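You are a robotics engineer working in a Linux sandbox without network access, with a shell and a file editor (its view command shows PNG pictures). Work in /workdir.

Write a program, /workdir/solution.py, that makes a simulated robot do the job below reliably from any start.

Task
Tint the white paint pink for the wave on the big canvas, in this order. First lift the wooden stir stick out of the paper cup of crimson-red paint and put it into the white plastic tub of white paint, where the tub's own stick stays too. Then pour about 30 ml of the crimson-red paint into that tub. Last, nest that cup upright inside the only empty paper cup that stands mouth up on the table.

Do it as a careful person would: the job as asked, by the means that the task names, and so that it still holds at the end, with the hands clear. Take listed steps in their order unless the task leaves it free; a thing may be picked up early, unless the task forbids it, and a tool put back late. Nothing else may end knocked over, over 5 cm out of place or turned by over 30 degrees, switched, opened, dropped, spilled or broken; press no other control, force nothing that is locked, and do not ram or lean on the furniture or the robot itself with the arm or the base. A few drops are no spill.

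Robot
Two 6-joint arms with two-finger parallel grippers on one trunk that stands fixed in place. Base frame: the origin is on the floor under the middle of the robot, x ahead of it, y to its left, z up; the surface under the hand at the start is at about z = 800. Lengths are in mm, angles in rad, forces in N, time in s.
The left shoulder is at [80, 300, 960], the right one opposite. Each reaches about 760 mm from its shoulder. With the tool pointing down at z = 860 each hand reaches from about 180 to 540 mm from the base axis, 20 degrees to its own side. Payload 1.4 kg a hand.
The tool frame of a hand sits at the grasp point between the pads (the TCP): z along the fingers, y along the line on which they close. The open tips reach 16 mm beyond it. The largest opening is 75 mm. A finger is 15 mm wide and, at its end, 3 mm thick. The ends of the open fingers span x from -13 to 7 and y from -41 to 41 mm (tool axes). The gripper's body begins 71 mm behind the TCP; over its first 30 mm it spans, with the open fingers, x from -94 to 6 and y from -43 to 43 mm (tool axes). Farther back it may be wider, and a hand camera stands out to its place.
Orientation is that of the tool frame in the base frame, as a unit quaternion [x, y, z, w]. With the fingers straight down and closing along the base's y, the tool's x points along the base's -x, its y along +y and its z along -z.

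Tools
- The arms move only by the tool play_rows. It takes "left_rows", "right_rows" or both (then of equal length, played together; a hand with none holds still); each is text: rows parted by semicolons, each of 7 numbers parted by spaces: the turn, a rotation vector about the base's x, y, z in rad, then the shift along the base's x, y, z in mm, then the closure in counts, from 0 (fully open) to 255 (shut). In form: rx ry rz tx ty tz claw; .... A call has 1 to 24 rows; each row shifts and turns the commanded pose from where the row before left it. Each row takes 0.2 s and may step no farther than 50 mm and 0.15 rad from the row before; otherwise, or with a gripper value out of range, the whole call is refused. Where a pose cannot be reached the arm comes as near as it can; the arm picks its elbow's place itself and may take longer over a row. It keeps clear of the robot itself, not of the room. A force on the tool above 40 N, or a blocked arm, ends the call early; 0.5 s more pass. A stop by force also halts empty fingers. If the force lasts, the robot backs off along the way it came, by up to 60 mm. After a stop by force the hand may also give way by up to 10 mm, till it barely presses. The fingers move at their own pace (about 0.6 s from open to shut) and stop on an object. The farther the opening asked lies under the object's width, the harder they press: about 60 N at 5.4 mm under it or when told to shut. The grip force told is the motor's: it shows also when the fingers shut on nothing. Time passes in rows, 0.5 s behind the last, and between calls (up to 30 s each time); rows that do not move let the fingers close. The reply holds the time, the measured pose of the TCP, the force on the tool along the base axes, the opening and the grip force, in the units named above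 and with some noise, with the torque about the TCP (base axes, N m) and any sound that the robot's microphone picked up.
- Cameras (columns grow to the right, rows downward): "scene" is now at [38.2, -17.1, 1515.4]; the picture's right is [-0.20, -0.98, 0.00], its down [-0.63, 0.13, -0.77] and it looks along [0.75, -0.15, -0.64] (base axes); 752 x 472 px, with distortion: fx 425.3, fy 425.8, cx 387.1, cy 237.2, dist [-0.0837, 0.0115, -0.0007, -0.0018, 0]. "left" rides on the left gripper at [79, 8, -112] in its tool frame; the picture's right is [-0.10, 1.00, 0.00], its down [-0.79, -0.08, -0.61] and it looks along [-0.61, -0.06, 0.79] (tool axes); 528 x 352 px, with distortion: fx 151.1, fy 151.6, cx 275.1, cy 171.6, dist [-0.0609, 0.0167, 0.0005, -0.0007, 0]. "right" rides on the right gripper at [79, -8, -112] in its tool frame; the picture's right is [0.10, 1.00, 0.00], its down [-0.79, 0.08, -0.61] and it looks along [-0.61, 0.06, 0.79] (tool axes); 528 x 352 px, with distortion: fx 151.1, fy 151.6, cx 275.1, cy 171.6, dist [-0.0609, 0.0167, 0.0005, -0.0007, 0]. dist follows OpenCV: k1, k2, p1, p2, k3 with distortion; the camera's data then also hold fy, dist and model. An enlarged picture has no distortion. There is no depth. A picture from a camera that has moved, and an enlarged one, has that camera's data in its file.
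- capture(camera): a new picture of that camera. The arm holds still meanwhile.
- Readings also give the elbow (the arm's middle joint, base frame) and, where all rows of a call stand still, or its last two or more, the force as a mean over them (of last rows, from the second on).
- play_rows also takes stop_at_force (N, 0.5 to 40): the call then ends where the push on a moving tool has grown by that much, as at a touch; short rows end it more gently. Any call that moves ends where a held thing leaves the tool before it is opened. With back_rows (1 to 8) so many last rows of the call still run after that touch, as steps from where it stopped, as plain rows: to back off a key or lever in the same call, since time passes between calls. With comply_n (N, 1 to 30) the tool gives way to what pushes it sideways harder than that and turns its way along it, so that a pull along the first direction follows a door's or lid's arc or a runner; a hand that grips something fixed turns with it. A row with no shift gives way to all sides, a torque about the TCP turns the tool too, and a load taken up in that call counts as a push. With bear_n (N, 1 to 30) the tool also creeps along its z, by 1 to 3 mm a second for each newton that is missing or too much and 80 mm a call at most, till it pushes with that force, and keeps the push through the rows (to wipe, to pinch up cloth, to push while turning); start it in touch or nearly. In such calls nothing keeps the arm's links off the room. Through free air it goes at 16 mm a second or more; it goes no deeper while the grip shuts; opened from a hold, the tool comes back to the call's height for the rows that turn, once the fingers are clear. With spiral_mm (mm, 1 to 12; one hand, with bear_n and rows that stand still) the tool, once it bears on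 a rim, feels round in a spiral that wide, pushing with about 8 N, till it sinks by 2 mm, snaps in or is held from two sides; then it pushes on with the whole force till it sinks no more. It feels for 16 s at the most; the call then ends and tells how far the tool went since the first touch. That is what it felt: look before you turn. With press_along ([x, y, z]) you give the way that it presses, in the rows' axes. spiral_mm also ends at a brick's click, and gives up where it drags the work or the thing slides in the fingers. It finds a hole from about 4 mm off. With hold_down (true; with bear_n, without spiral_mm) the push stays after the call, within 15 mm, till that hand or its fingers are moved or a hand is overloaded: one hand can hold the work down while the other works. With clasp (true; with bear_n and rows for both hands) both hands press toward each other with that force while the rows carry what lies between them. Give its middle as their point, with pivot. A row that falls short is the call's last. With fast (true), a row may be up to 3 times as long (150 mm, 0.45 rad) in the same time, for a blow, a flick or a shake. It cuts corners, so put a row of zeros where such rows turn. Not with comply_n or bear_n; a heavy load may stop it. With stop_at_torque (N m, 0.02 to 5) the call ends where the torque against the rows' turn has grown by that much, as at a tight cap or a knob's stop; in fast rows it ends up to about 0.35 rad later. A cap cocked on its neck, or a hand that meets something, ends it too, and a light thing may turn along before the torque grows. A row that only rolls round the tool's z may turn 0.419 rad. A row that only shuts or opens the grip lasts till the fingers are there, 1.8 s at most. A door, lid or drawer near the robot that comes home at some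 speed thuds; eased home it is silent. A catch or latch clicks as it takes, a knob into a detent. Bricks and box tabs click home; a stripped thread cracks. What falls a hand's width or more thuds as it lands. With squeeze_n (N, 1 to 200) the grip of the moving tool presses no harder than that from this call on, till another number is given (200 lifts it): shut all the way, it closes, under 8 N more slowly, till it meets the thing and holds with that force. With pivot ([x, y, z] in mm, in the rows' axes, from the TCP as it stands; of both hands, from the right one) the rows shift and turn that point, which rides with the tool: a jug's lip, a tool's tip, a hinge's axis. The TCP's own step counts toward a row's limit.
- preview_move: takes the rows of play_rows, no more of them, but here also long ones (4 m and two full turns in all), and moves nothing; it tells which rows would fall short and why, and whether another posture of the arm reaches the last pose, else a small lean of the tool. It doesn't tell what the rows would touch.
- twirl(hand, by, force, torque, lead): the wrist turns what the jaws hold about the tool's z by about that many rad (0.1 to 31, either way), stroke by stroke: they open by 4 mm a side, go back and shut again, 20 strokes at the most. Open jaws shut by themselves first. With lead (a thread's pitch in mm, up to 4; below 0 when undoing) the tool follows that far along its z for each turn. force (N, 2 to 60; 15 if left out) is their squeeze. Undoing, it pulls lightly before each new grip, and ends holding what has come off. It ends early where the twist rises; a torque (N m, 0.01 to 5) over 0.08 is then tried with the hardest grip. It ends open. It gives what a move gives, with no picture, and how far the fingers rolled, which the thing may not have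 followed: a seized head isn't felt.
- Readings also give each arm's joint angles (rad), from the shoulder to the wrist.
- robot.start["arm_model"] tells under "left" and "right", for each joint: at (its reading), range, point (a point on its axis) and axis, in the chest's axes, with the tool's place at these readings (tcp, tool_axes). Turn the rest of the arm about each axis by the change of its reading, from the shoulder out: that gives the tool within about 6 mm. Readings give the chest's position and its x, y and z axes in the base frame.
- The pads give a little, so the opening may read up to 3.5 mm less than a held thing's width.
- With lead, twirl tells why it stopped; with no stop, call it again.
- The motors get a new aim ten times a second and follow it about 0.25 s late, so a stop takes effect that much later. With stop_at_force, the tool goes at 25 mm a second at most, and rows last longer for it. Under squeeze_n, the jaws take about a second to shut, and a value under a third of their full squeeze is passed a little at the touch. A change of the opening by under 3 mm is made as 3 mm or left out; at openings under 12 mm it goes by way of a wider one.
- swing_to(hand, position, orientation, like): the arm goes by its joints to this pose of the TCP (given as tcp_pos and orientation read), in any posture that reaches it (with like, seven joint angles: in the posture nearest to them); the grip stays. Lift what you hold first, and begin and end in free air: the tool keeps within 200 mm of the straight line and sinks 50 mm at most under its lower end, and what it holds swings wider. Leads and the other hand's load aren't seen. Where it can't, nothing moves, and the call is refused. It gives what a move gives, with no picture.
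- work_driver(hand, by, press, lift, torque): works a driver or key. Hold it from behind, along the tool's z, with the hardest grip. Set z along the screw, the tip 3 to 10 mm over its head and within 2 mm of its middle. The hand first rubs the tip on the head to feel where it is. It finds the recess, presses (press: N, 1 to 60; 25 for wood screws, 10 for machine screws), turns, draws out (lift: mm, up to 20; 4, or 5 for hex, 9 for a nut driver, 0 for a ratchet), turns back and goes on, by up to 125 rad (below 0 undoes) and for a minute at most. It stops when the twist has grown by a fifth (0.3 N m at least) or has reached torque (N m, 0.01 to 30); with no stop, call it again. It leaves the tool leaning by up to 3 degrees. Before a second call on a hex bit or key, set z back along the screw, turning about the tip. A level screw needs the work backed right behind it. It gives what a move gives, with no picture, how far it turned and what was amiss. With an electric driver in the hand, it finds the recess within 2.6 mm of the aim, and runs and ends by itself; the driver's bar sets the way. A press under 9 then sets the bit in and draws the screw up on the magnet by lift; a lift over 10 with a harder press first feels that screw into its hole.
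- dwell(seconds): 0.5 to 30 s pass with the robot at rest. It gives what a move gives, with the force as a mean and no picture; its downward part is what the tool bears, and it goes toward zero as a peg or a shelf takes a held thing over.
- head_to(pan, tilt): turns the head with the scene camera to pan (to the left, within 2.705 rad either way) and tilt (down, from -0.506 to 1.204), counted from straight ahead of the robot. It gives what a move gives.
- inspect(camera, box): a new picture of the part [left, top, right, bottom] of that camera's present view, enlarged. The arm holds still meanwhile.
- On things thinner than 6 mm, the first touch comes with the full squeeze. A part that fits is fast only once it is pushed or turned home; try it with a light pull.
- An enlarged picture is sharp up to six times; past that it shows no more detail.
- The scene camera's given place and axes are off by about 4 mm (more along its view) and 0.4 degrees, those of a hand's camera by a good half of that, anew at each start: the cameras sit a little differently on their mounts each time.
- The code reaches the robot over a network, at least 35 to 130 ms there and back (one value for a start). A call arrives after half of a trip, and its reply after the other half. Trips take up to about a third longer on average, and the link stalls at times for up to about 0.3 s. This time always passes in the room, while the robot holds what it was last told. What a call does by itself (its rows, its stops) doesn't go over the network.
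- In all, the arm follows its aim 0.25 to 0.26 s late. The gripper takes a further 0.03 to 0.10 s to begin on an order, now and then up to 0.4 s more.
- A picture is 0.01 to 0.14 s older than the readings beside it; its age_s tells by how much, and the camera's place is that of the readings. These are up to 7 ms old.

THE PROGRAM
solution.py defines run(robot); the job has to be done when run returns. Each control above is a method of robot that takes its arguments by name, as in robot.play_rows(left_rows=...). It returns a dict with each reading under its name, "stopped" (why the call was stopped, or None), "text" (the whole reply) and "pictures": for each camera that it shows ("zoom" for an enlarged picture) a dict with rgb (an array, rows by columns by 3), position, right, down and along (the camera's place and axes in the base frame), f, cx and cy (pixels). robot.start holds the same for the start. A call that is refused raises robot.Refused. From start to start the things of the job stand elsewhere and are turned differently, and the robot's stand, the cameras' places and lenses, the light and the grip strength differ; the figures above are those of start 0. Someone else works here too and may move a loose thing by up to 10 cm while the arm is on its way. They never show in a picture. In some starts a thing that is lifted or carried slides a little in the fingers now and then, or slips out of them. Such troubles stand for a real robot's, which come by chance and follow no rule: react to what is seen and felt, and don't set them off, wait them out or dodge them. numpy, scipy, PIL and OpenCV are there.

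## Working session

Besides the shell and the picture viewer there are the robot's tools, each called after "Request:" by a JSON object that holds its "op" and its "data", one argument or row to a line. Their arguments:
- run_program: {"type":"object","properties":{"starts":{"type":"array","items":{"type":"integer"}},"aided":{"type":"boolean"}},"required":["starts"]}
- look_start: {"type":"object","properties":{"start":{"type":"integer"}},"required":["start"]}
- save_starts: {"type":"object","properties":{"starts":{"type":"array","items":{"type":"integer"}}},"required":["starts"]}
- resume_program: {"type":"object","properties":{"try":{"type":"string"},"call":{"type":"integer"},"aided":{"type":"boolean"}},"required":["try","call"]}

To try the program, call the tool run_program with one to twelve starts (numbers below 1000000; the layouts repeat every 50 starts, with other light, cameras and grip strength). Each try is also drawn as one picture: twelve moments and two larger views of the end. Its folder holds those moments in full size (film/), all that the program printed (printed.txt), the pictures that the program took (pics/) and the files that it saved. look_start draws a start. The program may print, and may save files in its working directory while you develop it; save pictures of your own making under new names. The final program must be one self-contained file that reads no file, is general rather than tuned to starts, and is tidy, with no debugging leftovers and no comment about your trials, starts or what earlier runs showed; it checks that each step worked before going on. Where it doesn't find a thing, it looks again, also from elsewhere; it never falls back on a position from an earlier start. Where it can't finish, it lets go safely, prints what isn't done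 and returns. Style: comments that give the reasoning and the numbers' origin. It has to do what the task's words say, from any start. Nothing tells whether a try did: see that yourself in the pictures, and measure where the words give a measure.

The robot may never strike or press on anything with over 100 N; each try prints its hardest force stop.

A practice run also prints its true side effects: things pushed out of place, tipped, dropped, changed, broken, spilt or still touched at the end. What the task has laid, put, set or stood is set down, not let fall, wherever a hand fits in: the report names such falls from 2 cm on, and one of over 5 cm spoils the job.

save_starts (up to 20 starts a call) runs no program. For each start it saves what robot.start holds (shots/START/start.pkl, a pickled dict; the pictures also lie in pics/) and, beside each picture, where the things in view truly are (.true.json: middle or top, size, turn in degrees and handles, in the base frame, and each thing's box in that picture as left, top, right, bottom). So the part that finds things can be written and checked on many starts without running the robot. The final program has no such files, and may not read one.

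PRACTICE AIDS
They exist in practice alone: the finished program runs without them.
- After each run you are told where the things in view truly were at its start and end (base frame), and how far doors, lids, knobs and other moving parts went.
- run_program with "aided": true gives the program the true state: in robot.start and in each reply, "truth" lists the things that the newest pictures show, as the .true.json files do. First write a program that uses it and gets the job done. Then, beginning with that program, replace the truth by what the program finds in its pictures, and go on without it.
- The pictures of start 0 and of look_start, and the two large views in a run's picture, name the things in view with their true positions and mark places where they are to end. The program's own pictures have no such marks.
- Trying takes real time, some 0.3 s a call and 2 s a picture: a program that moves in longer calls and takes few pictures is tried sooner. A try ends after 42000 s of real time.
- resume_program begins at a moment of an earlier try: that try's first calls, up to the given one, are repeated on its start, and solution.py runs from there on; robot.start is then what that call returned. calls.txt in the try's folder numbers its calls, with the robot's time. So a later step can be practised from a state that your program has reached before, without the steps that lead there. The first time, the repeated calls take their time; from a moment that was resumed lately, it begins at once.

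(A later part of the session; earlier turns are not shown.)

```bash
cd /workdir; ls; ls runs/011_start8 runs/011_start8/pics | head -100; cat runs/011_start8/log.txt; cat runs/011_start8/calls.txt | tail -30
```

```text
dev
mk.sh
pics
runs
shots
solution.py
start0
tmp
runs/011_start8:
calls.txt
film
film.png
log.txt
pics
printed.txt
solution.py

runs/011_start8/pics:
000_left.json
000_left.png
000_right.json
000_right.png
000_scene.json
000_scene.png
003_zoom.json
003_zoom.png
007_zoom.json
007_zoom.png
009_scene.json
009_scene.png
010_zoom.json
010_zoom.png
011_zoom.json
011_zoom.png
012_zoom.json
012_zoom.png
013_zoom.json
013_zoom.png
014_zoom.json
014_zoom.png
015_zoom.json
015_zoom.png
019_zoom.json
019_zoom.png
020_zoom.json
020_zoom.png
022_zoom.json
022_zoom.png
023_zoom.json
023_zoom.png
026_zoom.json
026_zoom.png
027_zoom.json
027_zoom.png
033_zoom.json
033_zoom.png
037_zoom.json
037_zoom.png
038_zoom.json
038_zoom.png
039_zoom.json
039_zoom.png
045_zoom.json
045_zoom.png
052_scene.json
052_scene.png
053_zoom.json
053_zoom.png
054_zoom.json
054_zoom.png
055_zoom.json
055_zoom.png
056_zoom.json
056_zoom.png
057_zoom.json
057_zoom.png
058_zoom.json
058_zoom.png
061_zoom.json
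061_zoom.png
062_zoom.json
062_zoom.png
066_zoom.json
066_zoom.png
070_zoom.json
070_zoom.png
075_zoom.json
075_zoom.png
080_zoom.json
080_zoom.png
  2 reach l [ 380.  400. 1040.] az10 p45 miss [-0.6 -0.3 -0.2] tw [ 0.1  0.3 -0. ] lead [0. 0. 0.] slack 174
  3 mount [2.5 1.1 2.3]
  5 reach r [ 380. -400. 1040.] az-10 p45 miss [-0.9  1.  -1.7] tw [-0.1  0.6  0.2] lead [ 0.7 -0.8  1.4] slack 173
  6 mount [ 1.5 -0.7 -3. ]
 13    weak fit_round 0.78
 14    weak fit_round 0.79
 14 survey [('other', [799.0, -32.0], [166.0], 40.6, 0), ('other', [674.0, -11.0], [188.0], 39.7, 0), ('empty', [680.0, 130.0], [], 24.1, 0), ('red', [588.0, -68.0], [152.0], 43.8, 0), ('other', [903.0, -59.0], [152.0], 46.8, 0), ('tub', [404.0, -129.0], [110.0], 64.3, 239)]
 16 reach l [ 433.6   14.  1038.7] az-28 p25 miss [-1.   1.8 -1.9] tw [ 0.2  0.3 -0. ] lead [ 0.8 -1.5  1.5] slack 181
 18   sight [  2.3  -5.1 -13.4] ax [ 1.8 -0.4] off [-10.1   6.8   7.7] twist [-0.4 -1.8  0. ] tcp-base [-165.    90.5  244.5]
 19 reach l [500.2 -21.4 974.5] az-28 p25 miss [ 0.5 -0.4  0.9] tw [-0.2 -0.1  0.1] lead [ 0.8 -1.5  1.5] slack 138
 20   sight [1.3 5.3 3.3] ax [-1.4  0.9] off [-7.2 -1.1  7.1] twist [ 0.5 -0.4 -0. ] tcp-base [-84.   38.2 174.7]
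 22 reach l [533.4 -33.1 921.1] az-28 p25 miss [-0.1 -0.1  1. ] tw [-0.1  0.1 -0. ] lead [ 0.8 -1.5  1.5] slack 137
 23   sight [ 3.2 -1.5 -1.2] ax [ 0.4 -0.5] off [-11.2   1.4   7.5] twist [ 0.  -0.8 -0. ] tcp-base [-58.3  37.2 122.6]
 25 reach l [544.1 -38.7 914.6] az-28 p25 miss [ 0.1 -1.   1.5] tw [-0.4 -0.2  0. ] lead [ 0.8 -1.5  1.5] slack 121
 27 shut l 14.5 [544.3 -39.7 915.2] az-28 p25
 28    TRUTH magenta stir stick [552.0, -42.0, 961.0] 153.0 55 [899.0, 1022.0]
 29   load stick [ 68.3  -0.8 113.3] [  0.4 -62.6] w 14.5
 30    TRUTH magenta stir stick [553.0, -42.0, 1004.0] 153.0 55 [942.0, 1066.0]
 31    TRUTH magenta stir stick [359.0, -63.0, 1015.0] 124.0 78 [941.0, 1088.0]
 31 reach l [ 343.4  -46.7 1073.8] az-66 p48 miss [ 1.5 -0.2  1.1] tw [-0.2 -0.   0.3] lead [-0.4 -1.3  0.6] slack 70
 32    weak fit_round 0.79
 33   sight [-11.5  -2.4   1.6] ax [1.9 0.2] off [-8.6  3.   4.5] twist [ 0.2 -2.7 -0. ] tcp-base [-56.4  83.9 271.9]
 34   load stick [ 61.5  -1.3 123.1] [  0.3 -60.3] w 14.5
 35    TRUTH magenta stir stick [376.0, -123.0, 1017.0] 116.0 78 [943.0, 1091.0]
 36    TRUTH magenta stir stick [377.0, -123.0, 993.0] 116.0 78 [919.0, 1067.0]
 37    TRUTH magenta stir stick [378.0, -123.0, 998.0] 117.0 78 [924.0, 1072.0]
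 37 reach l [ 369.6 -104.1 1055.7] az-66 p45 miss [0.4 0.5 1.3] tw [ 0.  -0.2  0.1] lead [-0.6 -1.9  3. ] slack 42
 38    TRUTH magenta stir stick [377.0, -123.0, 949.0] 116.0 79 [876.0, 1023.0]
 38 reach l [ 369.6 -104.1 1008.7] az-66 p45 miss [0.4 0.3 0.5] tw [0.3 0.1 0.3] lead [-0.6 -1.9  3. ] slack 69
 39    weak fit_round 0.76
 39   sight [3.8 2.2 1.5] ax [-0.1  0.2] off [-12.2   0.2   3.1] twist [ 0.3 -2.6 -0. ] tcp-base [-37.6  22.7 207.8]
 40    TRUTH magenta stir stick [381.0, -120.0, 881.0] 116.0 78 [807.0, 955.0]
 40 reach l [ 369.6 -104.1  935.7] az-66 p45 miss [ 0.  -0.1  2.9] tw [-0.   0.  -0.3] lead [-0.6 -1.8  0.7] slack 105
 40 release stick [ 386.1 -143.7  807.9] tilt 15.0
 41    TRUTH magenta stir stick [388.0, -127.0, 865.0] 102.0 56 [803.0, 926.0]
 43 reach l [ 380.  400. 1040.] az10 p45 miss [ 0.2  2.4 -1.8] tw [0.  0.4 0. ] lead [-0.2 -1.9  1.4] slack 167
 49    weak fit_round 0.78
 50 survey [('other', [799.0, -32.0], [166.0], 40.6, 0), ('other', [674.0, -11.0], [184.0], 39.2, 0), ('empty', [680.0, 130.0], [], 22.7, 0), ('red', [588.0, -67.0], [], 43.4, 0), ('other', [903.0, -59.0], [152.0], 46.8, 0), ('tub', [404.0, -129.0], [112.0], 67.3, 516)]
 51 reach l [499.1 -50.3 993.5] az-11 p28 miss [-0.7  0.1  0.7] tw [ 0.2 -0.1  0.1] lead [-0.2 -1.9  1.4] slack 84
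 52    weak fit_round 0.32
 53   sight [ 2.8  0.1 -3.2] ax [-0.5 -0.9] off [-13.4   3.1   6.7] twist [-0.5 -2.2  0. ] tcp-base [-90.6  19.9 197.8]
 55 reach l [543.3 -58.8 928.5] az-11 p28 miss [-0.2 -0.5  1.5] tw [-0.3 -0.3  0. ] lead [-0.2 -1.9  1.4] slack 73
 56   sight [ 2.8  2.7 -0.4] ax [0. 0.] off [-16.2   0.2   7.1] twist [-0.5 -2.2  0. ] tcp-base [-47.7   5.2 130.4]
 59 reach l [550.2 -60.1 886.8] az-11 p28 miss [ 2.  -0.8  3. ] tw [-0.2 -0.5 -0.2] lead [-3.9 -0.1 -7.1] slack 75
 60   sight [-1.5 -0.2 -0.3] ax [ 0.2 -0.3] off [-15.2   0.9   7.2] twist [-0.8 -2.4  0. ] tcp-base [-34.5   7.1  89.9]
 63 reach l [569.3 -63.7 876.5] az-11 p28 miss [ 1.8 -0.4  3.3] tw [-0.2 -0.5 -0. ] lead [ -7.3   5.7 -19.4] slack 60
 64   sight [ 2.9 -0.1 -1.8] ax [0.  0.1] off [-18.1   0.8   9.1] twist [-0.7 -2.5  0. ] tcp-base [-19.7   3.   81.6]
 67 reach l [584.9 -66.7 868. ] az-11 p28 miss [ 1.3 -2.6  5.2] tw [-0.4 -0.8  0. ] lead [-13.3   8.2 -20. ] slack 46
 68   sight [-4.4 -1.2  0.1] ax [ 0.1 -0.3] off [-13.8   2.3   8.9] twist [-0.9 -2.6  0. ] tcp-base [ 2.6 -0.5 73. ]
 69    TRUTH magenta paint cup [587.0, -72.0, 838.0] 90.0 1 [799.0, 878.0]
 70 shut l 0.0 [585.1 -64.9 867.3] az-11 p29
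 70 TROUBLE the fingers missed the cup
 70 urn r
  File "solution.py", line 1304, in pour
    arm = self.fetch_cup()
  File "solution.py", line 1260, in fetch_cup
    self.take_cup()
    ~~~~~~~~~~~~~^^
  File "solution.py", line 1238, in take_cup
    raise Trouble("the fingers missed the cup")
<run_path>.Trouble: the fingers missed the cup

 70 END cup lost 0.0 tub gained 0.0
41 49.6 s play_rows
42 51.8 s play_rows
43 55.8 s play_rows
44 55.9 s capture
45 56.0 s inspect
46 56.3 s inspect
47 56.6 s inspect
48 56.8 s inspect
49 57.0 s inspect
50 57.4 s inspect
51 63.2 s play_rows
52 63.3 s inspect
53 63.5 s inspect
54 66.0 s play_rows
55 68.3 s play_rows
56 68.4 s inspect
57 70.3 s play_rows
58 71.3 s play_rows
59 72.2 s play_rows
60 72.3 s inspect
61 73.8 s play_rows
62 74.8 s play_rows
63 75.8 s play_rows
64 75.8 s inspect
65 77.4 s play_rows
66 78.4 s play_rows
67 79.4 s play_rows
68 79.5 s inspect
69 81.9 s play_rows
70 82.7 s play_rows
```

```bash
cd /workdir; cat dev/a_geom.py dev/c_space.py
```

```text
from functools import partial

import cv2
import numpy as np
from scipy.ndimage import gaussian_filter1d, map_coordinates, maximum_filter1d
from scipy.spatial.transform import Rotation

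rad = np.radians
UP = np.array([0.0, 0.0, 1.0])

# Sizes of the things in mm, measured in enlarged pictures.
TABLE = 800.0
CUP_H, CUP_R0, CUP_FLARE = 78.0, 25.4, 0.125    # wall radius = CUP_R0 + CUP_FLARE * height
CUP_FLOOR = 4.5
CUP_WIDTH = 70.0                                # between the fingers, before it gives
CUP_BAND = (15.6, 60.1)                         # heights of the teal band's edges
CUP_BEAD = (35.6, 76.3)                         # radius and height of the rolled rim's middle
TUB_H, TUB_R0, TUB_FLARE = 108.0, 44.0, 0.098
TUB_BEAD = (57.3, 106.0)
STICK_L, STICK_W = 150.0, 15.0
# A stick at rest has its foot in the pot's far corner and lies on the rim: the foot's place along
# its lean, the foot's height, the slope and the length that shows bare from any side.
STICK_IN_CUP, STICK_IN_TUB = (-22.0, 5.6, rad(55), 55.0), (-39.7, 4.4, rad(49), 32.0)
GLINT_DEPTH = 1.3                               # of the meniscus's glint under the paint's edge
# A finger's inner and outer outline as its camera sees them, in tool axes at the full opening.
FINGER_EDGES = (((-11.2, 37.5, 10), (-38.5, 37.5, -30), 1), ((6, 41.1, 12), (6, 42.9, 2), -1))
CANVAS_SIZE = (487.0, 615.0)                    # as seen from the head, with its near side
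CANVAS_TOP = TABLE + 108.0                      # a 30 mm frame on upturned cups
OVERHEAD = TABLE + 142.0                        # the sticks' tops, at 130, are the tallest things
CLUTTER_TOP = TABLE + 32.0                      # the airbrush, the tallest thing that lies flat

MAP_STEP = 3.0                                  # the table as a map: cell (i, j) lies at MAP[i, j]
MAP = np.stack(np.meshgrid(np.arange(150, 1300, MAP_STEP), np.arange(-900, 700, MAP_STEP), [0.0], indexing="ij"), -1)[:, :, 0]


# ---------------------------------------------------------------- geometry

def unit(v):
    v = np.asarray(v, float)
    return v / np.linalg.norm(v, axis=-1, keepdims=True)


def turn(vector):
    return Rotation.from_rotvec(vector).as_matrix()


def turn_vector(matrix):
    return Rotation.from_matrix(matrix).as_rotvec()


def turn_onto(a, b):
    """The least turn that takes direction a to direction b."""
    axis = np.cross(a, b)
    sine = np.linalg.norm(axis)
    return turn(axis / max(sine, 1e-12) * np.arctan2(sine, np.dot(a, b)))


def heading(angle):
    angle = np.asarray(angle, float)
    return np.stack([np.cos(angle), np.sin(angle), 0 * angle], -1)


def bearing(v):
    return np.arctan2(v[..., 1], v[..., 0])


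def tool_axes(azimuth, pitch):
    """Fingers toward azimuth, dipped by pitch, closing level, the camera below them."""
    z = heading(azimuth) * np.cos(pitch) - UP * np.sin(pitch)
    y = heading(azimuth + np.pi / 2)
    return np.column_stack([np.cross(y, z), y, z])


def tilting(azimuth, angle):
    """The turn that leans an upright thing's top toward azimuth."""
    return turn(angle * heading(azimuth + np.pi / 2))


def between(a, b, fractions):
    """Poses (position, axes) on the straight way from pose a to pose b."""
    v = turn_vector(b[1] @ a[1].T)
    return [(a[0] + t * (b[0] - a[0]), turn(t * v) @ a[1]) for t in fractions]


def shifted(pose, by):
    return pose[0] + by, pose[1]


def turned(pose, matrix, pivot):
    return pivot + matrix @ (pose[0] - pivot), matrix @ pose[1]


def to_rectangle(points, middle, azimuth, size):
    """How far points lie beside a level rectangle; negative inside it."""
    d = points - middle
    return np.maximum(np.abs(d @ heading(azimuth)) - size[0] / 2, np.abs(d @ heading(azimuth + np.pi / 2)) - size[1] / 2)


def project(view, points):
    d = np.asarray(points, float) - view["position"]
    depth = np.maximum(d @ view["along"], 1e-3)
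    x, y = d @ view["right"] / depth, d @ view["down"] / depth
    if "dist" in view:
        k1, k2, p1, p2, k3 = view["dist"]
        r2 = np.minimum(x * x + y * y, 6.0)     # the lens formula holds only inside the picture
        s = 1 + r2 * (k1 + r2 * (k2 + r2 * k3))
        x, y = (x * s + 2 * p1 * x * y + p2 * (r2 + 2 * x * x),
                y * s + 2 * p2 * x * y + p1 * (r2 + 2 * y * y))
    return np.stack([view["cx"] + view["f"] * x, view["cy"] + view.get("fy", view["f"]) * y], -1)


def rays(view, pixels):
    pixels = np.asarray(pixels, float)
    lens = np.array([[view["f"], 0, view["cx"]], [0, view.get("fy", view["f"]), view["cy"]], [0, 0, 1]])
    xy = cv2.undistortPoints(pixels.reshape(-1, 1, 2), lens, np.asarray(view.get("dist", np.zeros(5)), float))
    xy = xy.reshape(pixels.shape)
    return unit(view["along"] + xy[..., :1] * view["right"] + xy[..., 1:] * view["down"])


def on_level(view, pixels, z):
    d = rays(view, pixels)
    return view["position"] + d * ((z - view["position"][2]) / d[..., 2:])


class Kinematics:
    """Closed-form joint angles of one arm: a swivel, three parallel hinges, wrist yaw and roll."""

    def __init__(self, start, side):
        model = start["arm_model"][side]
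        point = np.array(model["point"]) + start["chest position"]
        tcp = np.array(model["tcp"]) + start["chest position"]
        x, _, z = np.array(model["tool_axes"])
        self.swivel = point[0]
        self.shoulder = np.array([np.linalg.norm((point[1] - point[0])[:2]), point[1][2]])
        self.upper = np.linalg.norm(point[3] - point[1])
        self.fore = np.linalg.norm(point[4] - point[3])
        # The last two axes cross in the wrist's middle.
        self.wrist = np.array([(point[6] - tcp) @ x, 0.0, (point[5] - tcp) @ z])
        self.link = (point[5] - point[4]) @ z
        fore = point[4] - point[3]
        self.crook = model["at"][1] + model["at"][3] - np.arctan2(np.hypot(*fore[:2]), fore[2])
        self.limits = np.array(model["range"])[[1, 3, 4, 5, 6]]

    def solve(self, poses):
        """Joint angles (pose, joint), and how far the arm could still stretch in mm."""
        p, axes = np.array([q[0] for q in poses]), np.array([q[1] for q in poses])
        w = p + axes @ self.wrist - self.swivel * [1, 1, 0]
        out = heading(bearing(w))
        across = np.cross(UP, out)
        z = axes[:, :, 2]
        dip = np.arctan2((z * out).sum(1), z[:, 2]) % (2 * np.pi)
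        yaw = np.arcsin(np.clip((z * across).sum(1), -1, 1))
        flat = unit(across - z * (z * across).sum(1, keepdims=True))
        roll = np.arctan2((flat * axes[:, :, 0]).sum(1), (flat * axes[:, :, 1]).sum(1))
        r = np.hypot(w[:, 0], w[:, 1]) - self.shoulder[0] - self.link * np.sin(dip)
        h = w[:, 2] - self.shoulder[1] - self.link * np.cos(dip)
        span, a, b = np.hypot(r, h), self.upper, self.fore
        bend = np.arccos(np.clip((span ** 2 - a * a - b * b) / (2 * a * b), -1, 1))
        lean = np.arctan2(r, h) - np.arctan2(b * np.sin(bend), a + b * np.cos(bend))
        elbow = bend + self.crook
        return np.stack([bearing(w), lean, elbow, dip - lean - elbow, np.pi / 2 + yaw, roll], 1), a + b - span

    def slack(self, poses):
        """How far each pose lies inside the arm's range in mm; 0.1 rad to a joint's end counts as 20."""
        q, stretch = self.solve(poses)
        room = np.minimum(q[:, 1:] - self.limits[:, 0], self.limits[:, 1] - q[:, 1:]).min(1)
        return np.minimum(stretch, 200 * room)

    def place(self, q):
        """The pose for six joint angles as solve counts them."""
        out, across = heading(q[0]), heading(q[0] + np.pi / 2)
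        dip = q[1] + q[2] + q[3]
        w = self.swivel * [1, 1, 0] + self.shoulder[0] * out + self.shoulder[1] * UP
        for length, angle in ((self.upper, q[1]), (self.fore, q[1] + q[2] - self.crook), (self.link, dip)):
            w = w + length * (np.sin(angle) * out + np.cos(angle) * UP)
        z = np.sin(dip) * out + np.cos(dip) * UP
        axes = np.column_stack([np.cross(across, z), across, z])
        axes = axes @ turn([np.pi / 2 - q[4], 0, 0]) @ turn([0, 0, q[5]])
        return w - axes @ self.wrist, axes


# ---------------------------------------------------------------- keeping clear

def hand_balls(side, opening):
    """The hand as balls (x, y, z, radius) in its tool frame.

    The fingers are three-cornered plates: a straight edge on the camera's side, the other edge
    rising at 37 degrees, 3 mm thick at the tip and 23 mm at the root (side views of the hand).
    """
    balls = []
    for z in np.linspace(14, -68, 9):
        thick, top = 3 + 0.26 * (16 - z), (-3 - 0.75 * (16 - z) if z > -55 else -94)
        for x in np.linspace(5, top + 2, 2 + int((5 - top) / 25)):
            balls += [(x, way * (opening / 2 + y), z, 2) for way in (1, -1) for y in (1.5, thick - 1.5)]
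    balls += [(x, y, z, 10) for x in (-4, -44, -84) for y in (-33, -11, 11, 33) for z in (-81, -91)]
    balls += [(-44, 0, z, 30) for z in (-105, -125, -145)] + [(-44, 0, z, 40) for z in (-170, -205, -240)]
    y = 8 if side == "left" else -8
    balls += [(x, y, -122, 7) for x in range(-10, 80, 10)] + [(87, y, -122, 17)]     # stalk and camera
    return np.array(balls, float)


def to_rod(a, b, points):
    along = np.clip((points - a) @ (b - a) / np.dot(b - a, b - a), 0, 1)
    return np.linalg.norm(points - a - along[..., None] * (b - a), axis=-1) - STICK_W / 2


def to_block(aside, above):
    """Distance to an upright block from how far a point is beside it and over its top."""
    return np.where((aside > 0) & (above > 0), np.hypot(aside, above), np.maximum(aside, above))


def to_pot(points, base, r0, r1, height, hollow):
    h = points[..., 2] - base[2]
    aside = np.linalg.norm(points[..., :2] - base[:2], axis=-1) - (r0 + (r1 - r0) * np.clip(h / height, 0, 1))
    return to_block(np.abs(aside + 4) - 4 if hollow else aside, h - height)


def clearance(obstacles, poses, balls):
    """For each pose, the least gap in mm between the balls carried by it and the obstacles."""
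    p, axes = np.array([q[0] for q in poses]), np.array([q[1] for q in poses])
    points = p[:, None] + balls[:, :3] @ axes.transpose(0, 2, 1)
    return (np.min([distance(points) for distance in obstacles], 0) - balls[:, 3]).min(1)


class Pot:
    """A cup or the tub where the head camera saw it, with the azimuths toward which its sticks lean."""

    def __init__(self, kind, base):
        self.kind, self.base, self.leans, self.level = kind, base, [], None
        tub = kind == "tub"
        self.height, self.radii = (TUB_H, (47.0, 60.0)) if tub else (CUP_H, (26.0, 37.0))
        self.rest, self.fit = (STICK_IN_TUB, fit_tub) if tub else (STICK_IN_CUP, fit_cup)

    def ball(self):
        """Middle and radius of what a picture of it has to show."""
        return self.base + 0.7 * self.height * UP, self.height

    def wall(self, points):
        return to_pot(points, self.base, *self.radii, self.height, self.kind == "tub")

    def sticks(self):
        return [partial(to_rod, *stick_ends(self.base, lean, self.rest)) for lean in self.leans]


class Room:
    """The table as the head camera sees it now. Its frame is the one in which all is planned."""

    def __init__(self, robot, canvas=None):
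        self.robot = robot
        self.view = dict(robot.capture(camera="scene")["pictures"]["scene"])
        self.canvas = canvas or find_canvas(self.view)
        self.pots = []
        for foot in cup_guesses(self.view):
            if to_rectangle(foot, *self.canvas, CANVAS_SIZE) > 0:       # the others bear the canvas
                self.examine(Pot("other", foot))
        tub = Pot("tub", tub_guess(self.view))
        self.examine(tub)
        self.clutter = clutter_map(self.view, tub.base)

    def zoom(self, pot):
        """An enlarged picture of a pot, where its foot is in it, and the share seen of its outline."""
        view = enlarge(self.robot, "scene", self.view, *pot.ball())
        base, _, seen = pot.fit(view, pot.base, lean=1e-4)
        return view, base, seen

    def examine(self, pot):
        """Adds a pot. One that is half hidden or stands mouth down stays just a thing to keep off."""
        view, base, seen = self.zoom(pot)
        clear = seen > 0.65 and abs(base[2] - TABLE) < 25
        if clear:
            # The camera's place is some mm off along its view: the table's height sets that right.
            pot.base = on_level(view, project(view, base + 50 * UP), TABLE + 50) - 50 * UP
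            pot.seen, pot.leans = base, stick_leans(view, base, pot.rest)
        if clear and pot.kind == "tub":
            pot.level, pot.wood = tub_level(view, base), wood_area(view, base)
        elif clear:
            pot.kind, pot.leans = content(view, base), pot.leans[:1]
            pot.level = coloured_level(view, base, cup_radius, 22, 72)
        if (clear or pot.kind != "tub") and all(np.linalg.norm(pot.base - other.base) > 45 for other in self.pots):
            self.pots.append(pot)

    def find(self, kind):
        return next((pot for pot in self.pots if pot.kind == kind), None)

    def standing(self, but=None):
        """Distance functions of the canvas, the pots and their sticks."""
        things = [lambda p: to_block(to_rectangle(p, *self.canvas, CANVAS_SIZE), p[..., 2] - CANVAS_TOP)]
        return things + [d for pot in self.pots if pot is not but for d in [pot.wall, *pot.sticks()]]

    def from_clutter(self, points):
        cells = np.round((points - MAP[0, 0])[..., :2] / MAP_STEP).astype(int).clip(0, np.array(MAP.shape[:2]) - 1)
        return self.clutter[cells[..., 0], cells[..., 1]]

    def everything(self, but=None):
        """The same, with the table and what lies on it."""
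        return self.standing(but) + [lambda p: p[..., 2] - TABLE,
                                     lambda p: to_block(self.from_clutter(p) - 8, p[..., 2] - CLUTTER_TOP)]
```

```bash
cd /workdir; cat dev/d_arm.py dev/e_plan.py
```

```text
# ---------------------------------------------------------------- moving

class Trouble(Exception):
    """A step did not work as planned."""


class Arm:
    """One arm, moved in poses of the room.

    The motors' readings are some mm and degrees off the truth. `offset` and `twist` hold that
    error as the hand's camera last measured it, and every pose is converted through them.
    """

    def __init__(self, robot, side):
        self.robot, self.side = robot, side
        self.kinematics = Kinematics(robot.start, side)
        self.offset, self.twist = np.zeros(3), np.eye(3)
        self.lead, self.ways = (np.zeros(3), np.zeros(3)), np.zeros(6)
        self.claw = 0
        self.take(robot.start)
        self.command = self.read
        self.camera = robot.start["pictures"][side]
        self.camera_from = self.read
        self.mount = np.zeros(3)
        self.load = None

    def take(self, reply):
        self.reply = reply
        self.read = (np.array(reply[self.side + "_tcp_pos"], float),
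                     Rotation.from_quat(reply[self.side + "_orientation"]).as_matrix())
        self.width = reply[self.side + "_gripper_width"]

    @property
    def pose(self):
        return self.read[0] + self.offset, self.twist @ self.read[1]

    def as_read(self, pose):
        return pose[0] - self.offset, self.twist.T @ pose[1]

    def slack(self, poses):
        return self.kinematics.slack([self.as_read(p) for p in poses])

    def azimuths(self, point, step=5):
        """The ways in which the fingers may point at a place: the wrist swings 60 degrees each way."""
        return bearing(point - self.kinematics.swivel) + rad(np.arange(-60, 61, step))

    def raised(self, pose, z):
        """The pose lifted to height z, and drawn toward the shoulder as far as the reach asks."""
        back = heading(bearing(self.kinematics.swivel - pose[0]))
        poses = [shifted(pose, max(z - pose[0][2], 0) * UP + by * back) for by in range(0, 120, 3)]
        slack = self.slack(poses)
        return poses[np.argmax(slack >= min(6, slack.max()))]

    def overhead(self, pose):
        """The pose raised till the hand and what it holds pass over everything on the table."""
        balls = np.vstack([hand_balls(self.side, 75)] + ([self.load.balls] if self.load else []))
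        return self.raised(pose, OVERHEAD - (balls[:, :3] @ pose[1][2] - balls[:, 3]).min())

    def costs(self, ways, obstacles, balls):
        """For ways of equally many poses: how near each comes to the reach's end and to obstacles.

        The cost is 1 for a gap of 8 mm or with no reach to spare, and endless for a gap under
        2 mm or out of reach.
        """
        costs = np.full(len(ways), np.inf)
        slack = self.slack([pose for way in ways for pose in way]).reshape(len(ways), -1).min(1) if ways else costs
        near = np.flatnonzero(slack >= 0)
        if len(near):
            gap = clearance(obstacles, [pose for i in near for pose in ways[i]], balls).reshape(len(near), -1).min(1)
            costs[near] = np.where(gap > 2, np.exp(-slack[near] / 8) + np.exp((8 - gap.clip(0)) / 7), np.inf)
        return costs

    def against_friction(self, pose, before, after):
        """The command for a pose: each joint is led by its dead band, the way it has to go.

        The bands are 90 % of what back-and-forth moves show (rad); the shoulder's grows with the
        arm's reach. Led by more, a joint would overshoot.
        """
        self.ways = np.where(np.abs(after - before) > 0.001, np.sign(after - before), self.ways)
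        reach = np.linalg.norm((pose[0] - self.kinematics.swivel)[:2])
        bands = np.array([3.3, 0.02 * reach, 8.5, 7.0, 5.0, 4.7]) * 1e-3
        plain, led = self.kinematics.place(after), self.kinematics.place(after + self.ways * bands)
        return (pose[0] + led[0] - plain[0] + self.lead[0], turn(self.lead[1]) @ led[1] @ plain[1].T @ pose[1])

    def play(self, commands, **options):
        rows, last = [], self.command
        for p, axes in commands:
            rows.append(" ".join("%.5f" % v for v in np.r_[turn_vector(axes @ last[1].T), p - last[0]])
                        + " %d" % self.claw)
            last = p, axes
        reply = self.robot.play_rows(**{self.side + "_rows": "; ".join(rows)}, **options)
        self.take(reply)
        # After a stop or at the end of its reach the robot goes on from where the hand is.
        short = any("out of reach" in key for key in reply)
        self.command = self.read if reply["stopped"] or short else last
        if reply["stopped"]:
            raise Trouble(str(reply["stopped"]))

    def go(self, *poses, pace=35.0, **options):
        """Through the poses, easing in and out; pace is the longest row in mm (300 mm to 1 rad)."""
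        knots = [self.read] + [self.as_read(p) for p in poses]
        lengths = [max(np.linalg.norm(b[0] - a[0]), 300 * np.linalg.norm(turn_vector(b[1] @ a[1].T)), 1e-6)
                   for a, b in zip(knots, knots[1:])]
        ends = np.r_[0, np.cumsum(lengths)]
        calls = int(np.ceil(ends[-1] / (17 * pace)))
        count = int(np.ceil(ends[-1] / calls / pace * 1.33)) + 1
        speeds = np.minimum(1, 4 * np.minimum(np.arange(count) + 0.5, count - 0.5 - np.arange(count)) / count)
        for call in range(calls):
            way = [self.read]
            for s in (call + np.cumsum(speeds) / speeds.sum()) * ends[-1] / calls:
                i = min(np.searchsorted(ends, s, "right") - 1, len(lengths) - 1)
                way += between(knots[i], knots[i + 1], [(s - ends[i]) / lengths[i]])
            q = self.kinematics.solve(way)[0]
            self.play([self.against_friction(*step) for step in zip(way[1:], q, q[1:])], **options)

    def reach(self, *poses, within=1.5, tries=3, **options):
        """Goes there and makes up for what is left, mostly the sag under the load, by a lasting lead."""
        for _ in range(tries):
            self.go(*poses, **options)
            poses, goal = poses[-1:], self.as_read(poses[-1])
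            miss, twist = goal[0] - self.read[0], turn_vector(goal[1] @ self.read[1].T)
            if np.linalg.norm(miss) < within and np.linalg.norm(twist) < 0.008 * within:
                break
            self.lead = np.clip(self.lead[0] + 0.8 * miss, -20, 20), np.clip(self.lead[1] + 0.8 * twist, -0.06, 0.06)
        return np.linalg.norm(miss)

    def grip(self, opening, **options):
        self.claw = int(round(255 * (1 - opening / 75)))
        self.play([self.command], **options)

    def travel(self, goal, **options):
        """Up, across and down to goal, each as a move of its own so that no corner is cut."""
        pace = 22.0 if self.load else 40.0
        for pose in (self.overhead(self.pose), self.overhead(goal)):
            if np.linalg.norm(pose[0] - self.pose[0]) > 4 and np.linalg.norm(pose[0] - goal[0]) > 4:
                self.go(pose, pace=pace)
        self.reach(goal, pace=pace, **options)

    def shut(self, force):
        """Closes with that force; a gentle grip closes slowly, so this waits till the fingers stand."""
        for _ in range(6):
            before = self.width
            self.grip(0, squeeze_n=force)
            if abs(self.width - before) < 0.4:
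                break

    def release(self, opening):
        self.load, self.lead = None, (np.zeros(3), np.zeros(3))
        self.grip(opening)

    def placed(self, view, pose, read):
        """A view that this hand's camera gave at the reading `read`, for the hand at a true pose."""
        view, moved = dict(view), pose[1] @ read[1].T
        view["position"] = pose[0] + moved @ (view["position"] - read[0]) + pose[1] @ self.mount
        for key in ("right", "down", "along"):
            view[key] = moved @ view[key]
        return view

    def look(self, point, radius):
        """An enlarged picture of the ball round a point of the room."""
        camera = self.placed(self.camera, self.pose, self.camera_from)
        return self.placed(enlarge(self.robot, self.side, camera, point, radius), self.pose, self.read)

    def viewpoint(self, pose, point):
        """The pose drawn back till the camera, which looks upward past the fingers, shows that point."""
        for back in range(0, 140, 10):
            drawn = shifted(pose, -back * heading(bearing(pose[1][:, 2])))
            if in_picture(self.placed(self.camera, drawn, self.camera_from), point, 12):
                break
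        return drawn

    def calibrate(self):
        """The camera sits up to 4 mm off its given place; its view of the open fingers tells how."""
        shift, seen = finger_shift(self.look(self.pose[0] - 10 * self.pose[1][:, 2], 48), self.pose)
        if seen > 0.7:
            self.mount = self.mount - shift

    def correct(self, seen, seen_axis, base):
        """Takes the readings' error from an upright thing that was seen elsewhere than it stands."""
        fix = turn_onto(seen_axis, UP)
        self.offset = self.offset + base + fix @ (self.pose[0] - seen) - self.pose[0]
        self.twist = fix @ self.twist


class Load:
    """A stick or cup as it sits in a hand: its foot and its upward axis in the tool frame."""

    def __init__(self, kind, hand, foot, axis):
        self.kind, self.foot, self.axis = kind, hand[1].T @ (foot - hand[0]), hand[1].T @ axis
        self.standing = turn_onto(self.axis, UP)
        if kind == "stick":
            points, size = self.foot + np.linspace(3, 120, 14)[:, None] * self.axis, 5.0
        else:
            heights = np.array([[1.0], [25.0], [50.0], [77.0]])
            points, size = ring(self.foot, self.axis, cup_radius(heights), heights, rad(np.arange(0, 360, 24)),
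                                np.array([0, 1e3, 0])).reshape(-1, 3), 1.0
        self.balls = np.c_[points, np.full(len(points), size)]

    def place(self, hand):
        return hand[0] + hand[1] @ self.foot, hand[1] @ self.axis

    def hand(self, foot, azimuth, tilt=np.eye(3)):
        """The hand's pose that has it upright with the fingers toward azimuth, then tilted about its foot."""
        axes = tilt @ turn(UP * (azimuth - bearing(self.standing[:, 2]))) @ self.standing
        return foot - axes @ self.foot, axes


# ---------------------------------------------------------------- planning

GRIP_HEIGHT = CUP_H - 10.0      # so high that the cup is nearly home when the tips meet the other rim
STICK_GRIP = 15.0               # from the stick's top: the fingers then stay above the tub's rim
STICK_OPENING = 40.0
REGRASP = 6.0                   # what it is worth to spare the cup a second grasp


def cheapest(costs, plans):
    return (costs.min(), plans[costs.argmin()]) if len(plans) else (np.inf, None)


def lead_in(goal):
    """Poses on the way to a grasp: well above it for a first look, then along the fingers."""
    fingers = goal[1][:, 2]
    return [shifted(goal, -back * fingers + up * UP) for back, up in ((65, 95), (48, 38), (40, 0), (18, 0), (0, 0))]


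def plan_stick_grasp(arm, room, cup):
    """A grasp of the stick's edges near its top. A stick met askew turns flat as the fingers shut."""
    foot, top = stick_ends(cup.base, cup.leans[0], cup.rest)
    along, edge = unit(top - foot), heading(cup.leans[0] + np.pi / 2)
    goals, extra = [], []
    for askew in rad(np.arange(-180, 180, 15)):
        closing = turn(askew * along) @ edge
        for angle in rad(np.arange(20, 101, 5)):
            fingers = turn(-angle * closing) @ -along
            if abs(np.sin(askew)) < 0.75 and fingers @ heading(bearing(top - arm.kinematics.swivel)) > 0.3:
                goals.append((top - STICK_GRIP * along, np.column_stack([np.cross(closing, fingers), closing, fingers])))
                extra.append(6 * np.sin(askew) ** 2 + ((angle - rad(32)) / rad(20)) ** 2)
    things = room.everything(cup) + [cup.wall]
    return cheapest(arm.costs([lead_in(g) for g in goals], things, hand_balls(arm.side, STICK_OPENING)) + extra, goals)


def plan_stick_set(arm, room, pot):
    """The hand's pose that stands the stick on the pot's bottom, leaning a little toward the hand."""
    goals, extra = [], []
    for azimuth in arm.azimuths(pot.base):
        for slant in rad([10, 15, 20]):
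            for ahead, aside in ((a, b) for a in (-4, 6, 16) for b in (-22, -11, 0, 11, 22)):
                foot = pot.base + ahead * heading(azimuth) + aside * heading(azimuth + np.pi / 2) + 5 * UP
                goals.append(arm.load.hand(foot, azimuth, tilting(azimuth + np.pi, slant)))
                extra.append((aside / 40) ** 2 + (rad(20) - slant))
    ways = [[shifted(g, up * UP) for up in (0, 20, 40, 60, 85, pot.height + 10)] for g in goals]
    balls = np.vstack([arm.load.balls, hand_balls(arm.side, 30)])
    return cheapest(arm.costs(ways, room.standing(), balls) + extra, goals)


def cup_grasp(base, azimuth, pitch, short):
    return base + GRIP_HEIGHT * UP - short * heading(azimuth), tool_axes(azimuth, pitch)


def grasp_styles(arm, room):
    """Pitches and depths of a grasp of the cup, each rated also by how this arm could nest it then.

    The flatter the hand and the nearer the cup to its tips, the farther it reaches; but under
    19 degrees its camera meets the table, and the tips have to pass the cup's middle.
    """
    styles = []
    for pitch in rad([19, 21, 24, 28, 33]):
        for short in (3, 8):
            load = Load("cup", cup_grasp(0 * UP, 0, pitch, short), 0 * UP, UP)
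            onward = min(plan_nest(arm, room, load)[0], REGRASP) if room.find("empty") else 0
            styles.append((pitch, short, onward + ((pitch - rad(26)) / rad(25)) ** 2 + short / 12))
    return styles


def plan_cup_grasp(arm, room, base, styles):
    options = [(cup_grasp(base, azimuth, pitch, short), extra)
               for pitch, short, extra in styles for azimuth in arm.azimuths(base, 3)]
    goals, extra = zip(*options)
    ways = [lead_in(g) + [shifted(g, 15 * UP)] for g in goals]
    return cheapest(arm.costs(ways, room.everything(room.find("red")), hand_balls(arm.side, 75)) + extra, goals)


def nest_pose(load, base, azimuth, slant, height):
    """The hand's pose that has the cup's foot so high in or over the empty cup.

    A slant, foot first, flattens the hand for a longer reach; the part that is inside stays central.
    """
    ahead = max(CUP_H - height, 0) / 2 * np.tan(slant)
    return load.hand(base + height * UP + ahead * heading(azimuth), azimuth, tilting(azimuth + np.pi, slant))


def nest_way(arm, load, base, azimuth):
    """Over the empty cup, just inside it, and as deep as the fingertips let it go; and the last slant."""
    way, slants = [], rad(np.arange(0, 21, 1.0))
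    for stage in (CUP_H + 14, CUP_H - 16, None):
        poses = []
        for slant in slants:
            place, axes = nest_pose(load, -CUP_H * UP, azimuth, slant, CUP_H)
            on_rim = CUP_H + 3.5 - (place + axes @ [6, 0, 16])[2]
            wedged = (CUP_H * np.tan(slant) + 1.3) / (2 * CUP_FLARE + np.tan(slant))
            poses.append(nest_pose(load, base, azimuth, slant, stage or max(on_rim, wedged, 11)))
        slack = arm.slack(poses)
        least = np.argmax(slack >= min(4, slack.max()))
        way.append(poses[least])
    return way, slants[least]


def plan_nest(arm, room, load):
    empty = room.find("empty")
    azimuths = arm.azimuths(empty.base)[6:-6:2]
    ways, slants = zip(*(nest_way(arm, load, empty.base, azimuth) for azimuth in azimuths))
    costs = arm.costs(ways, room.everything(empty), hand_balls(arm.side, 75))
    return cheapest(costs + (np.array(slants) / rad(5)) ** 2, azimuths)


def plan_set_down(arm, arms, room, near):
    """A bare spot for the held cup, chosen so that one of the arms can take it on from there."""
    steps = np.arange(-160, 161, 20.0)
    spots = near * [1, 1, 0] + np.stack(np.meshgrid(steps, steps, [TABLE]), -1).reshape(-1, 3)
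    gaps = np.min([room.from_clutter(spots) + 12] + [d(spots + 60 * UP) for d in room.standing()], 0)
    styles, options = [grasp_styles(other, room) for other in arms], []
    for spot in spots[gaps > 52]:
        goals = [arm.load.hand(spot, azimuth) for azimuth in arm.azimuths(spot)]
        ways = [lead_in(g) + [shifted(g, up * UP) for up in (30, 60)] for g in goals]
        cost, goal = cheapest(arm.costs(ways, room.everything(), hand_balls(arm.side, 75)), goals)
        if cost < 4:
            onward = min(plan_cup_grasp(other, room, spot, own)[0] for other, own in zip(arms, styles))
            options.append((cost + min(onward, 3 * REGRASP) + np.linalg.norm((spot - near)[:2]) / 300, goal))
    return min(options, key=lambda option: option[0], default=(np.inf, None))


def pour_pose(load, tub, azimuth, toward, margin, tilt):
    """The hand's pose for a tilt, with the cup's lowest point `margin` mm over the tub's rim.

    The lip is a little past the tub's middle, as the last slow drops creep back along the wall.
    """
    turning = tilting(toward, tilt)
    lip, heel = (turning @ (cup_radius(h) * heading(toward) + h * UP) for h in (CUP_H, 0.0))
    place = tub.base + 10 * heading(toward) + (TUB_H + margin + max(lip[2] - heel[2], 0)) * UP
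    return load.hand(place - lip, azimuth, turning)


def plan_pour(arm, room, last_tilt):
    """The hand rolls sideways and dips; the more it dips, the farther from a finger the paint leaves."""
    tub = room.find("tub")
    plans, extra = [], []
    for azimuth in arm.azimuths(tub.base, 10):
        for aside in rad([-80, -70, -60, -50, 50, 60, 70, 80]):
            for margin in (18, 26, 36, 48):
                plans.append((azimuth, azimuth + aside, margin))
                swing = azimuth - bearing(tub.base - arm.kinematics.swivel)
                extra.append(((abs(aside) - rad(50)) / rad(30)) ** 2 + margin / 30 + swing ** 2)
    ways = [[pour_pose(arm.load, tub, *plan, tilt) for tilt in np.linspace(0.4, 1, 5) * last_tilt] for plan in plans]
    balls = np.vstack([arm.load.balls, hand_balls(arm.side, arm.width)])
    return cheapest(arm.costs(ways, room.standing(), balls) + extra, plans)


# ---------------------------------------------------------------- paint

def cup_holds(tilt, lip=CUP_H):
    """The ml in a cup tilted so, under the level that meets its lower side at the height `lip`."""
    heights = np.linspace(CUP_FLOOR, lip, 200)
    r = cup_radius(heights) - 0.4
    dry = np.clip((cup_radius(lip) - 0.4 - (lip - heights) / np.tan(max(tilt, 1e-6))) / r, -1, 1)
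    return np.mean(r * r * (np.arccos(dry) - dry * np.sqrt(1 - dry * dry))) * (lip - CUP_FLOOR) / 1000


def tilt_leaving(ml):
    """The tilt at which that much paint just stays in the cup."""
    tilts = rad(np.arange(88, 0, -1.0))
    return np.interp(ml, [cup_holds(tilt) for tilt in tilts], tilts)


def tub_gain(before, after):
    return np.pi * (tub_radius((before + after) / 2) - 1) ** 2 * (after - before) / 1000
```

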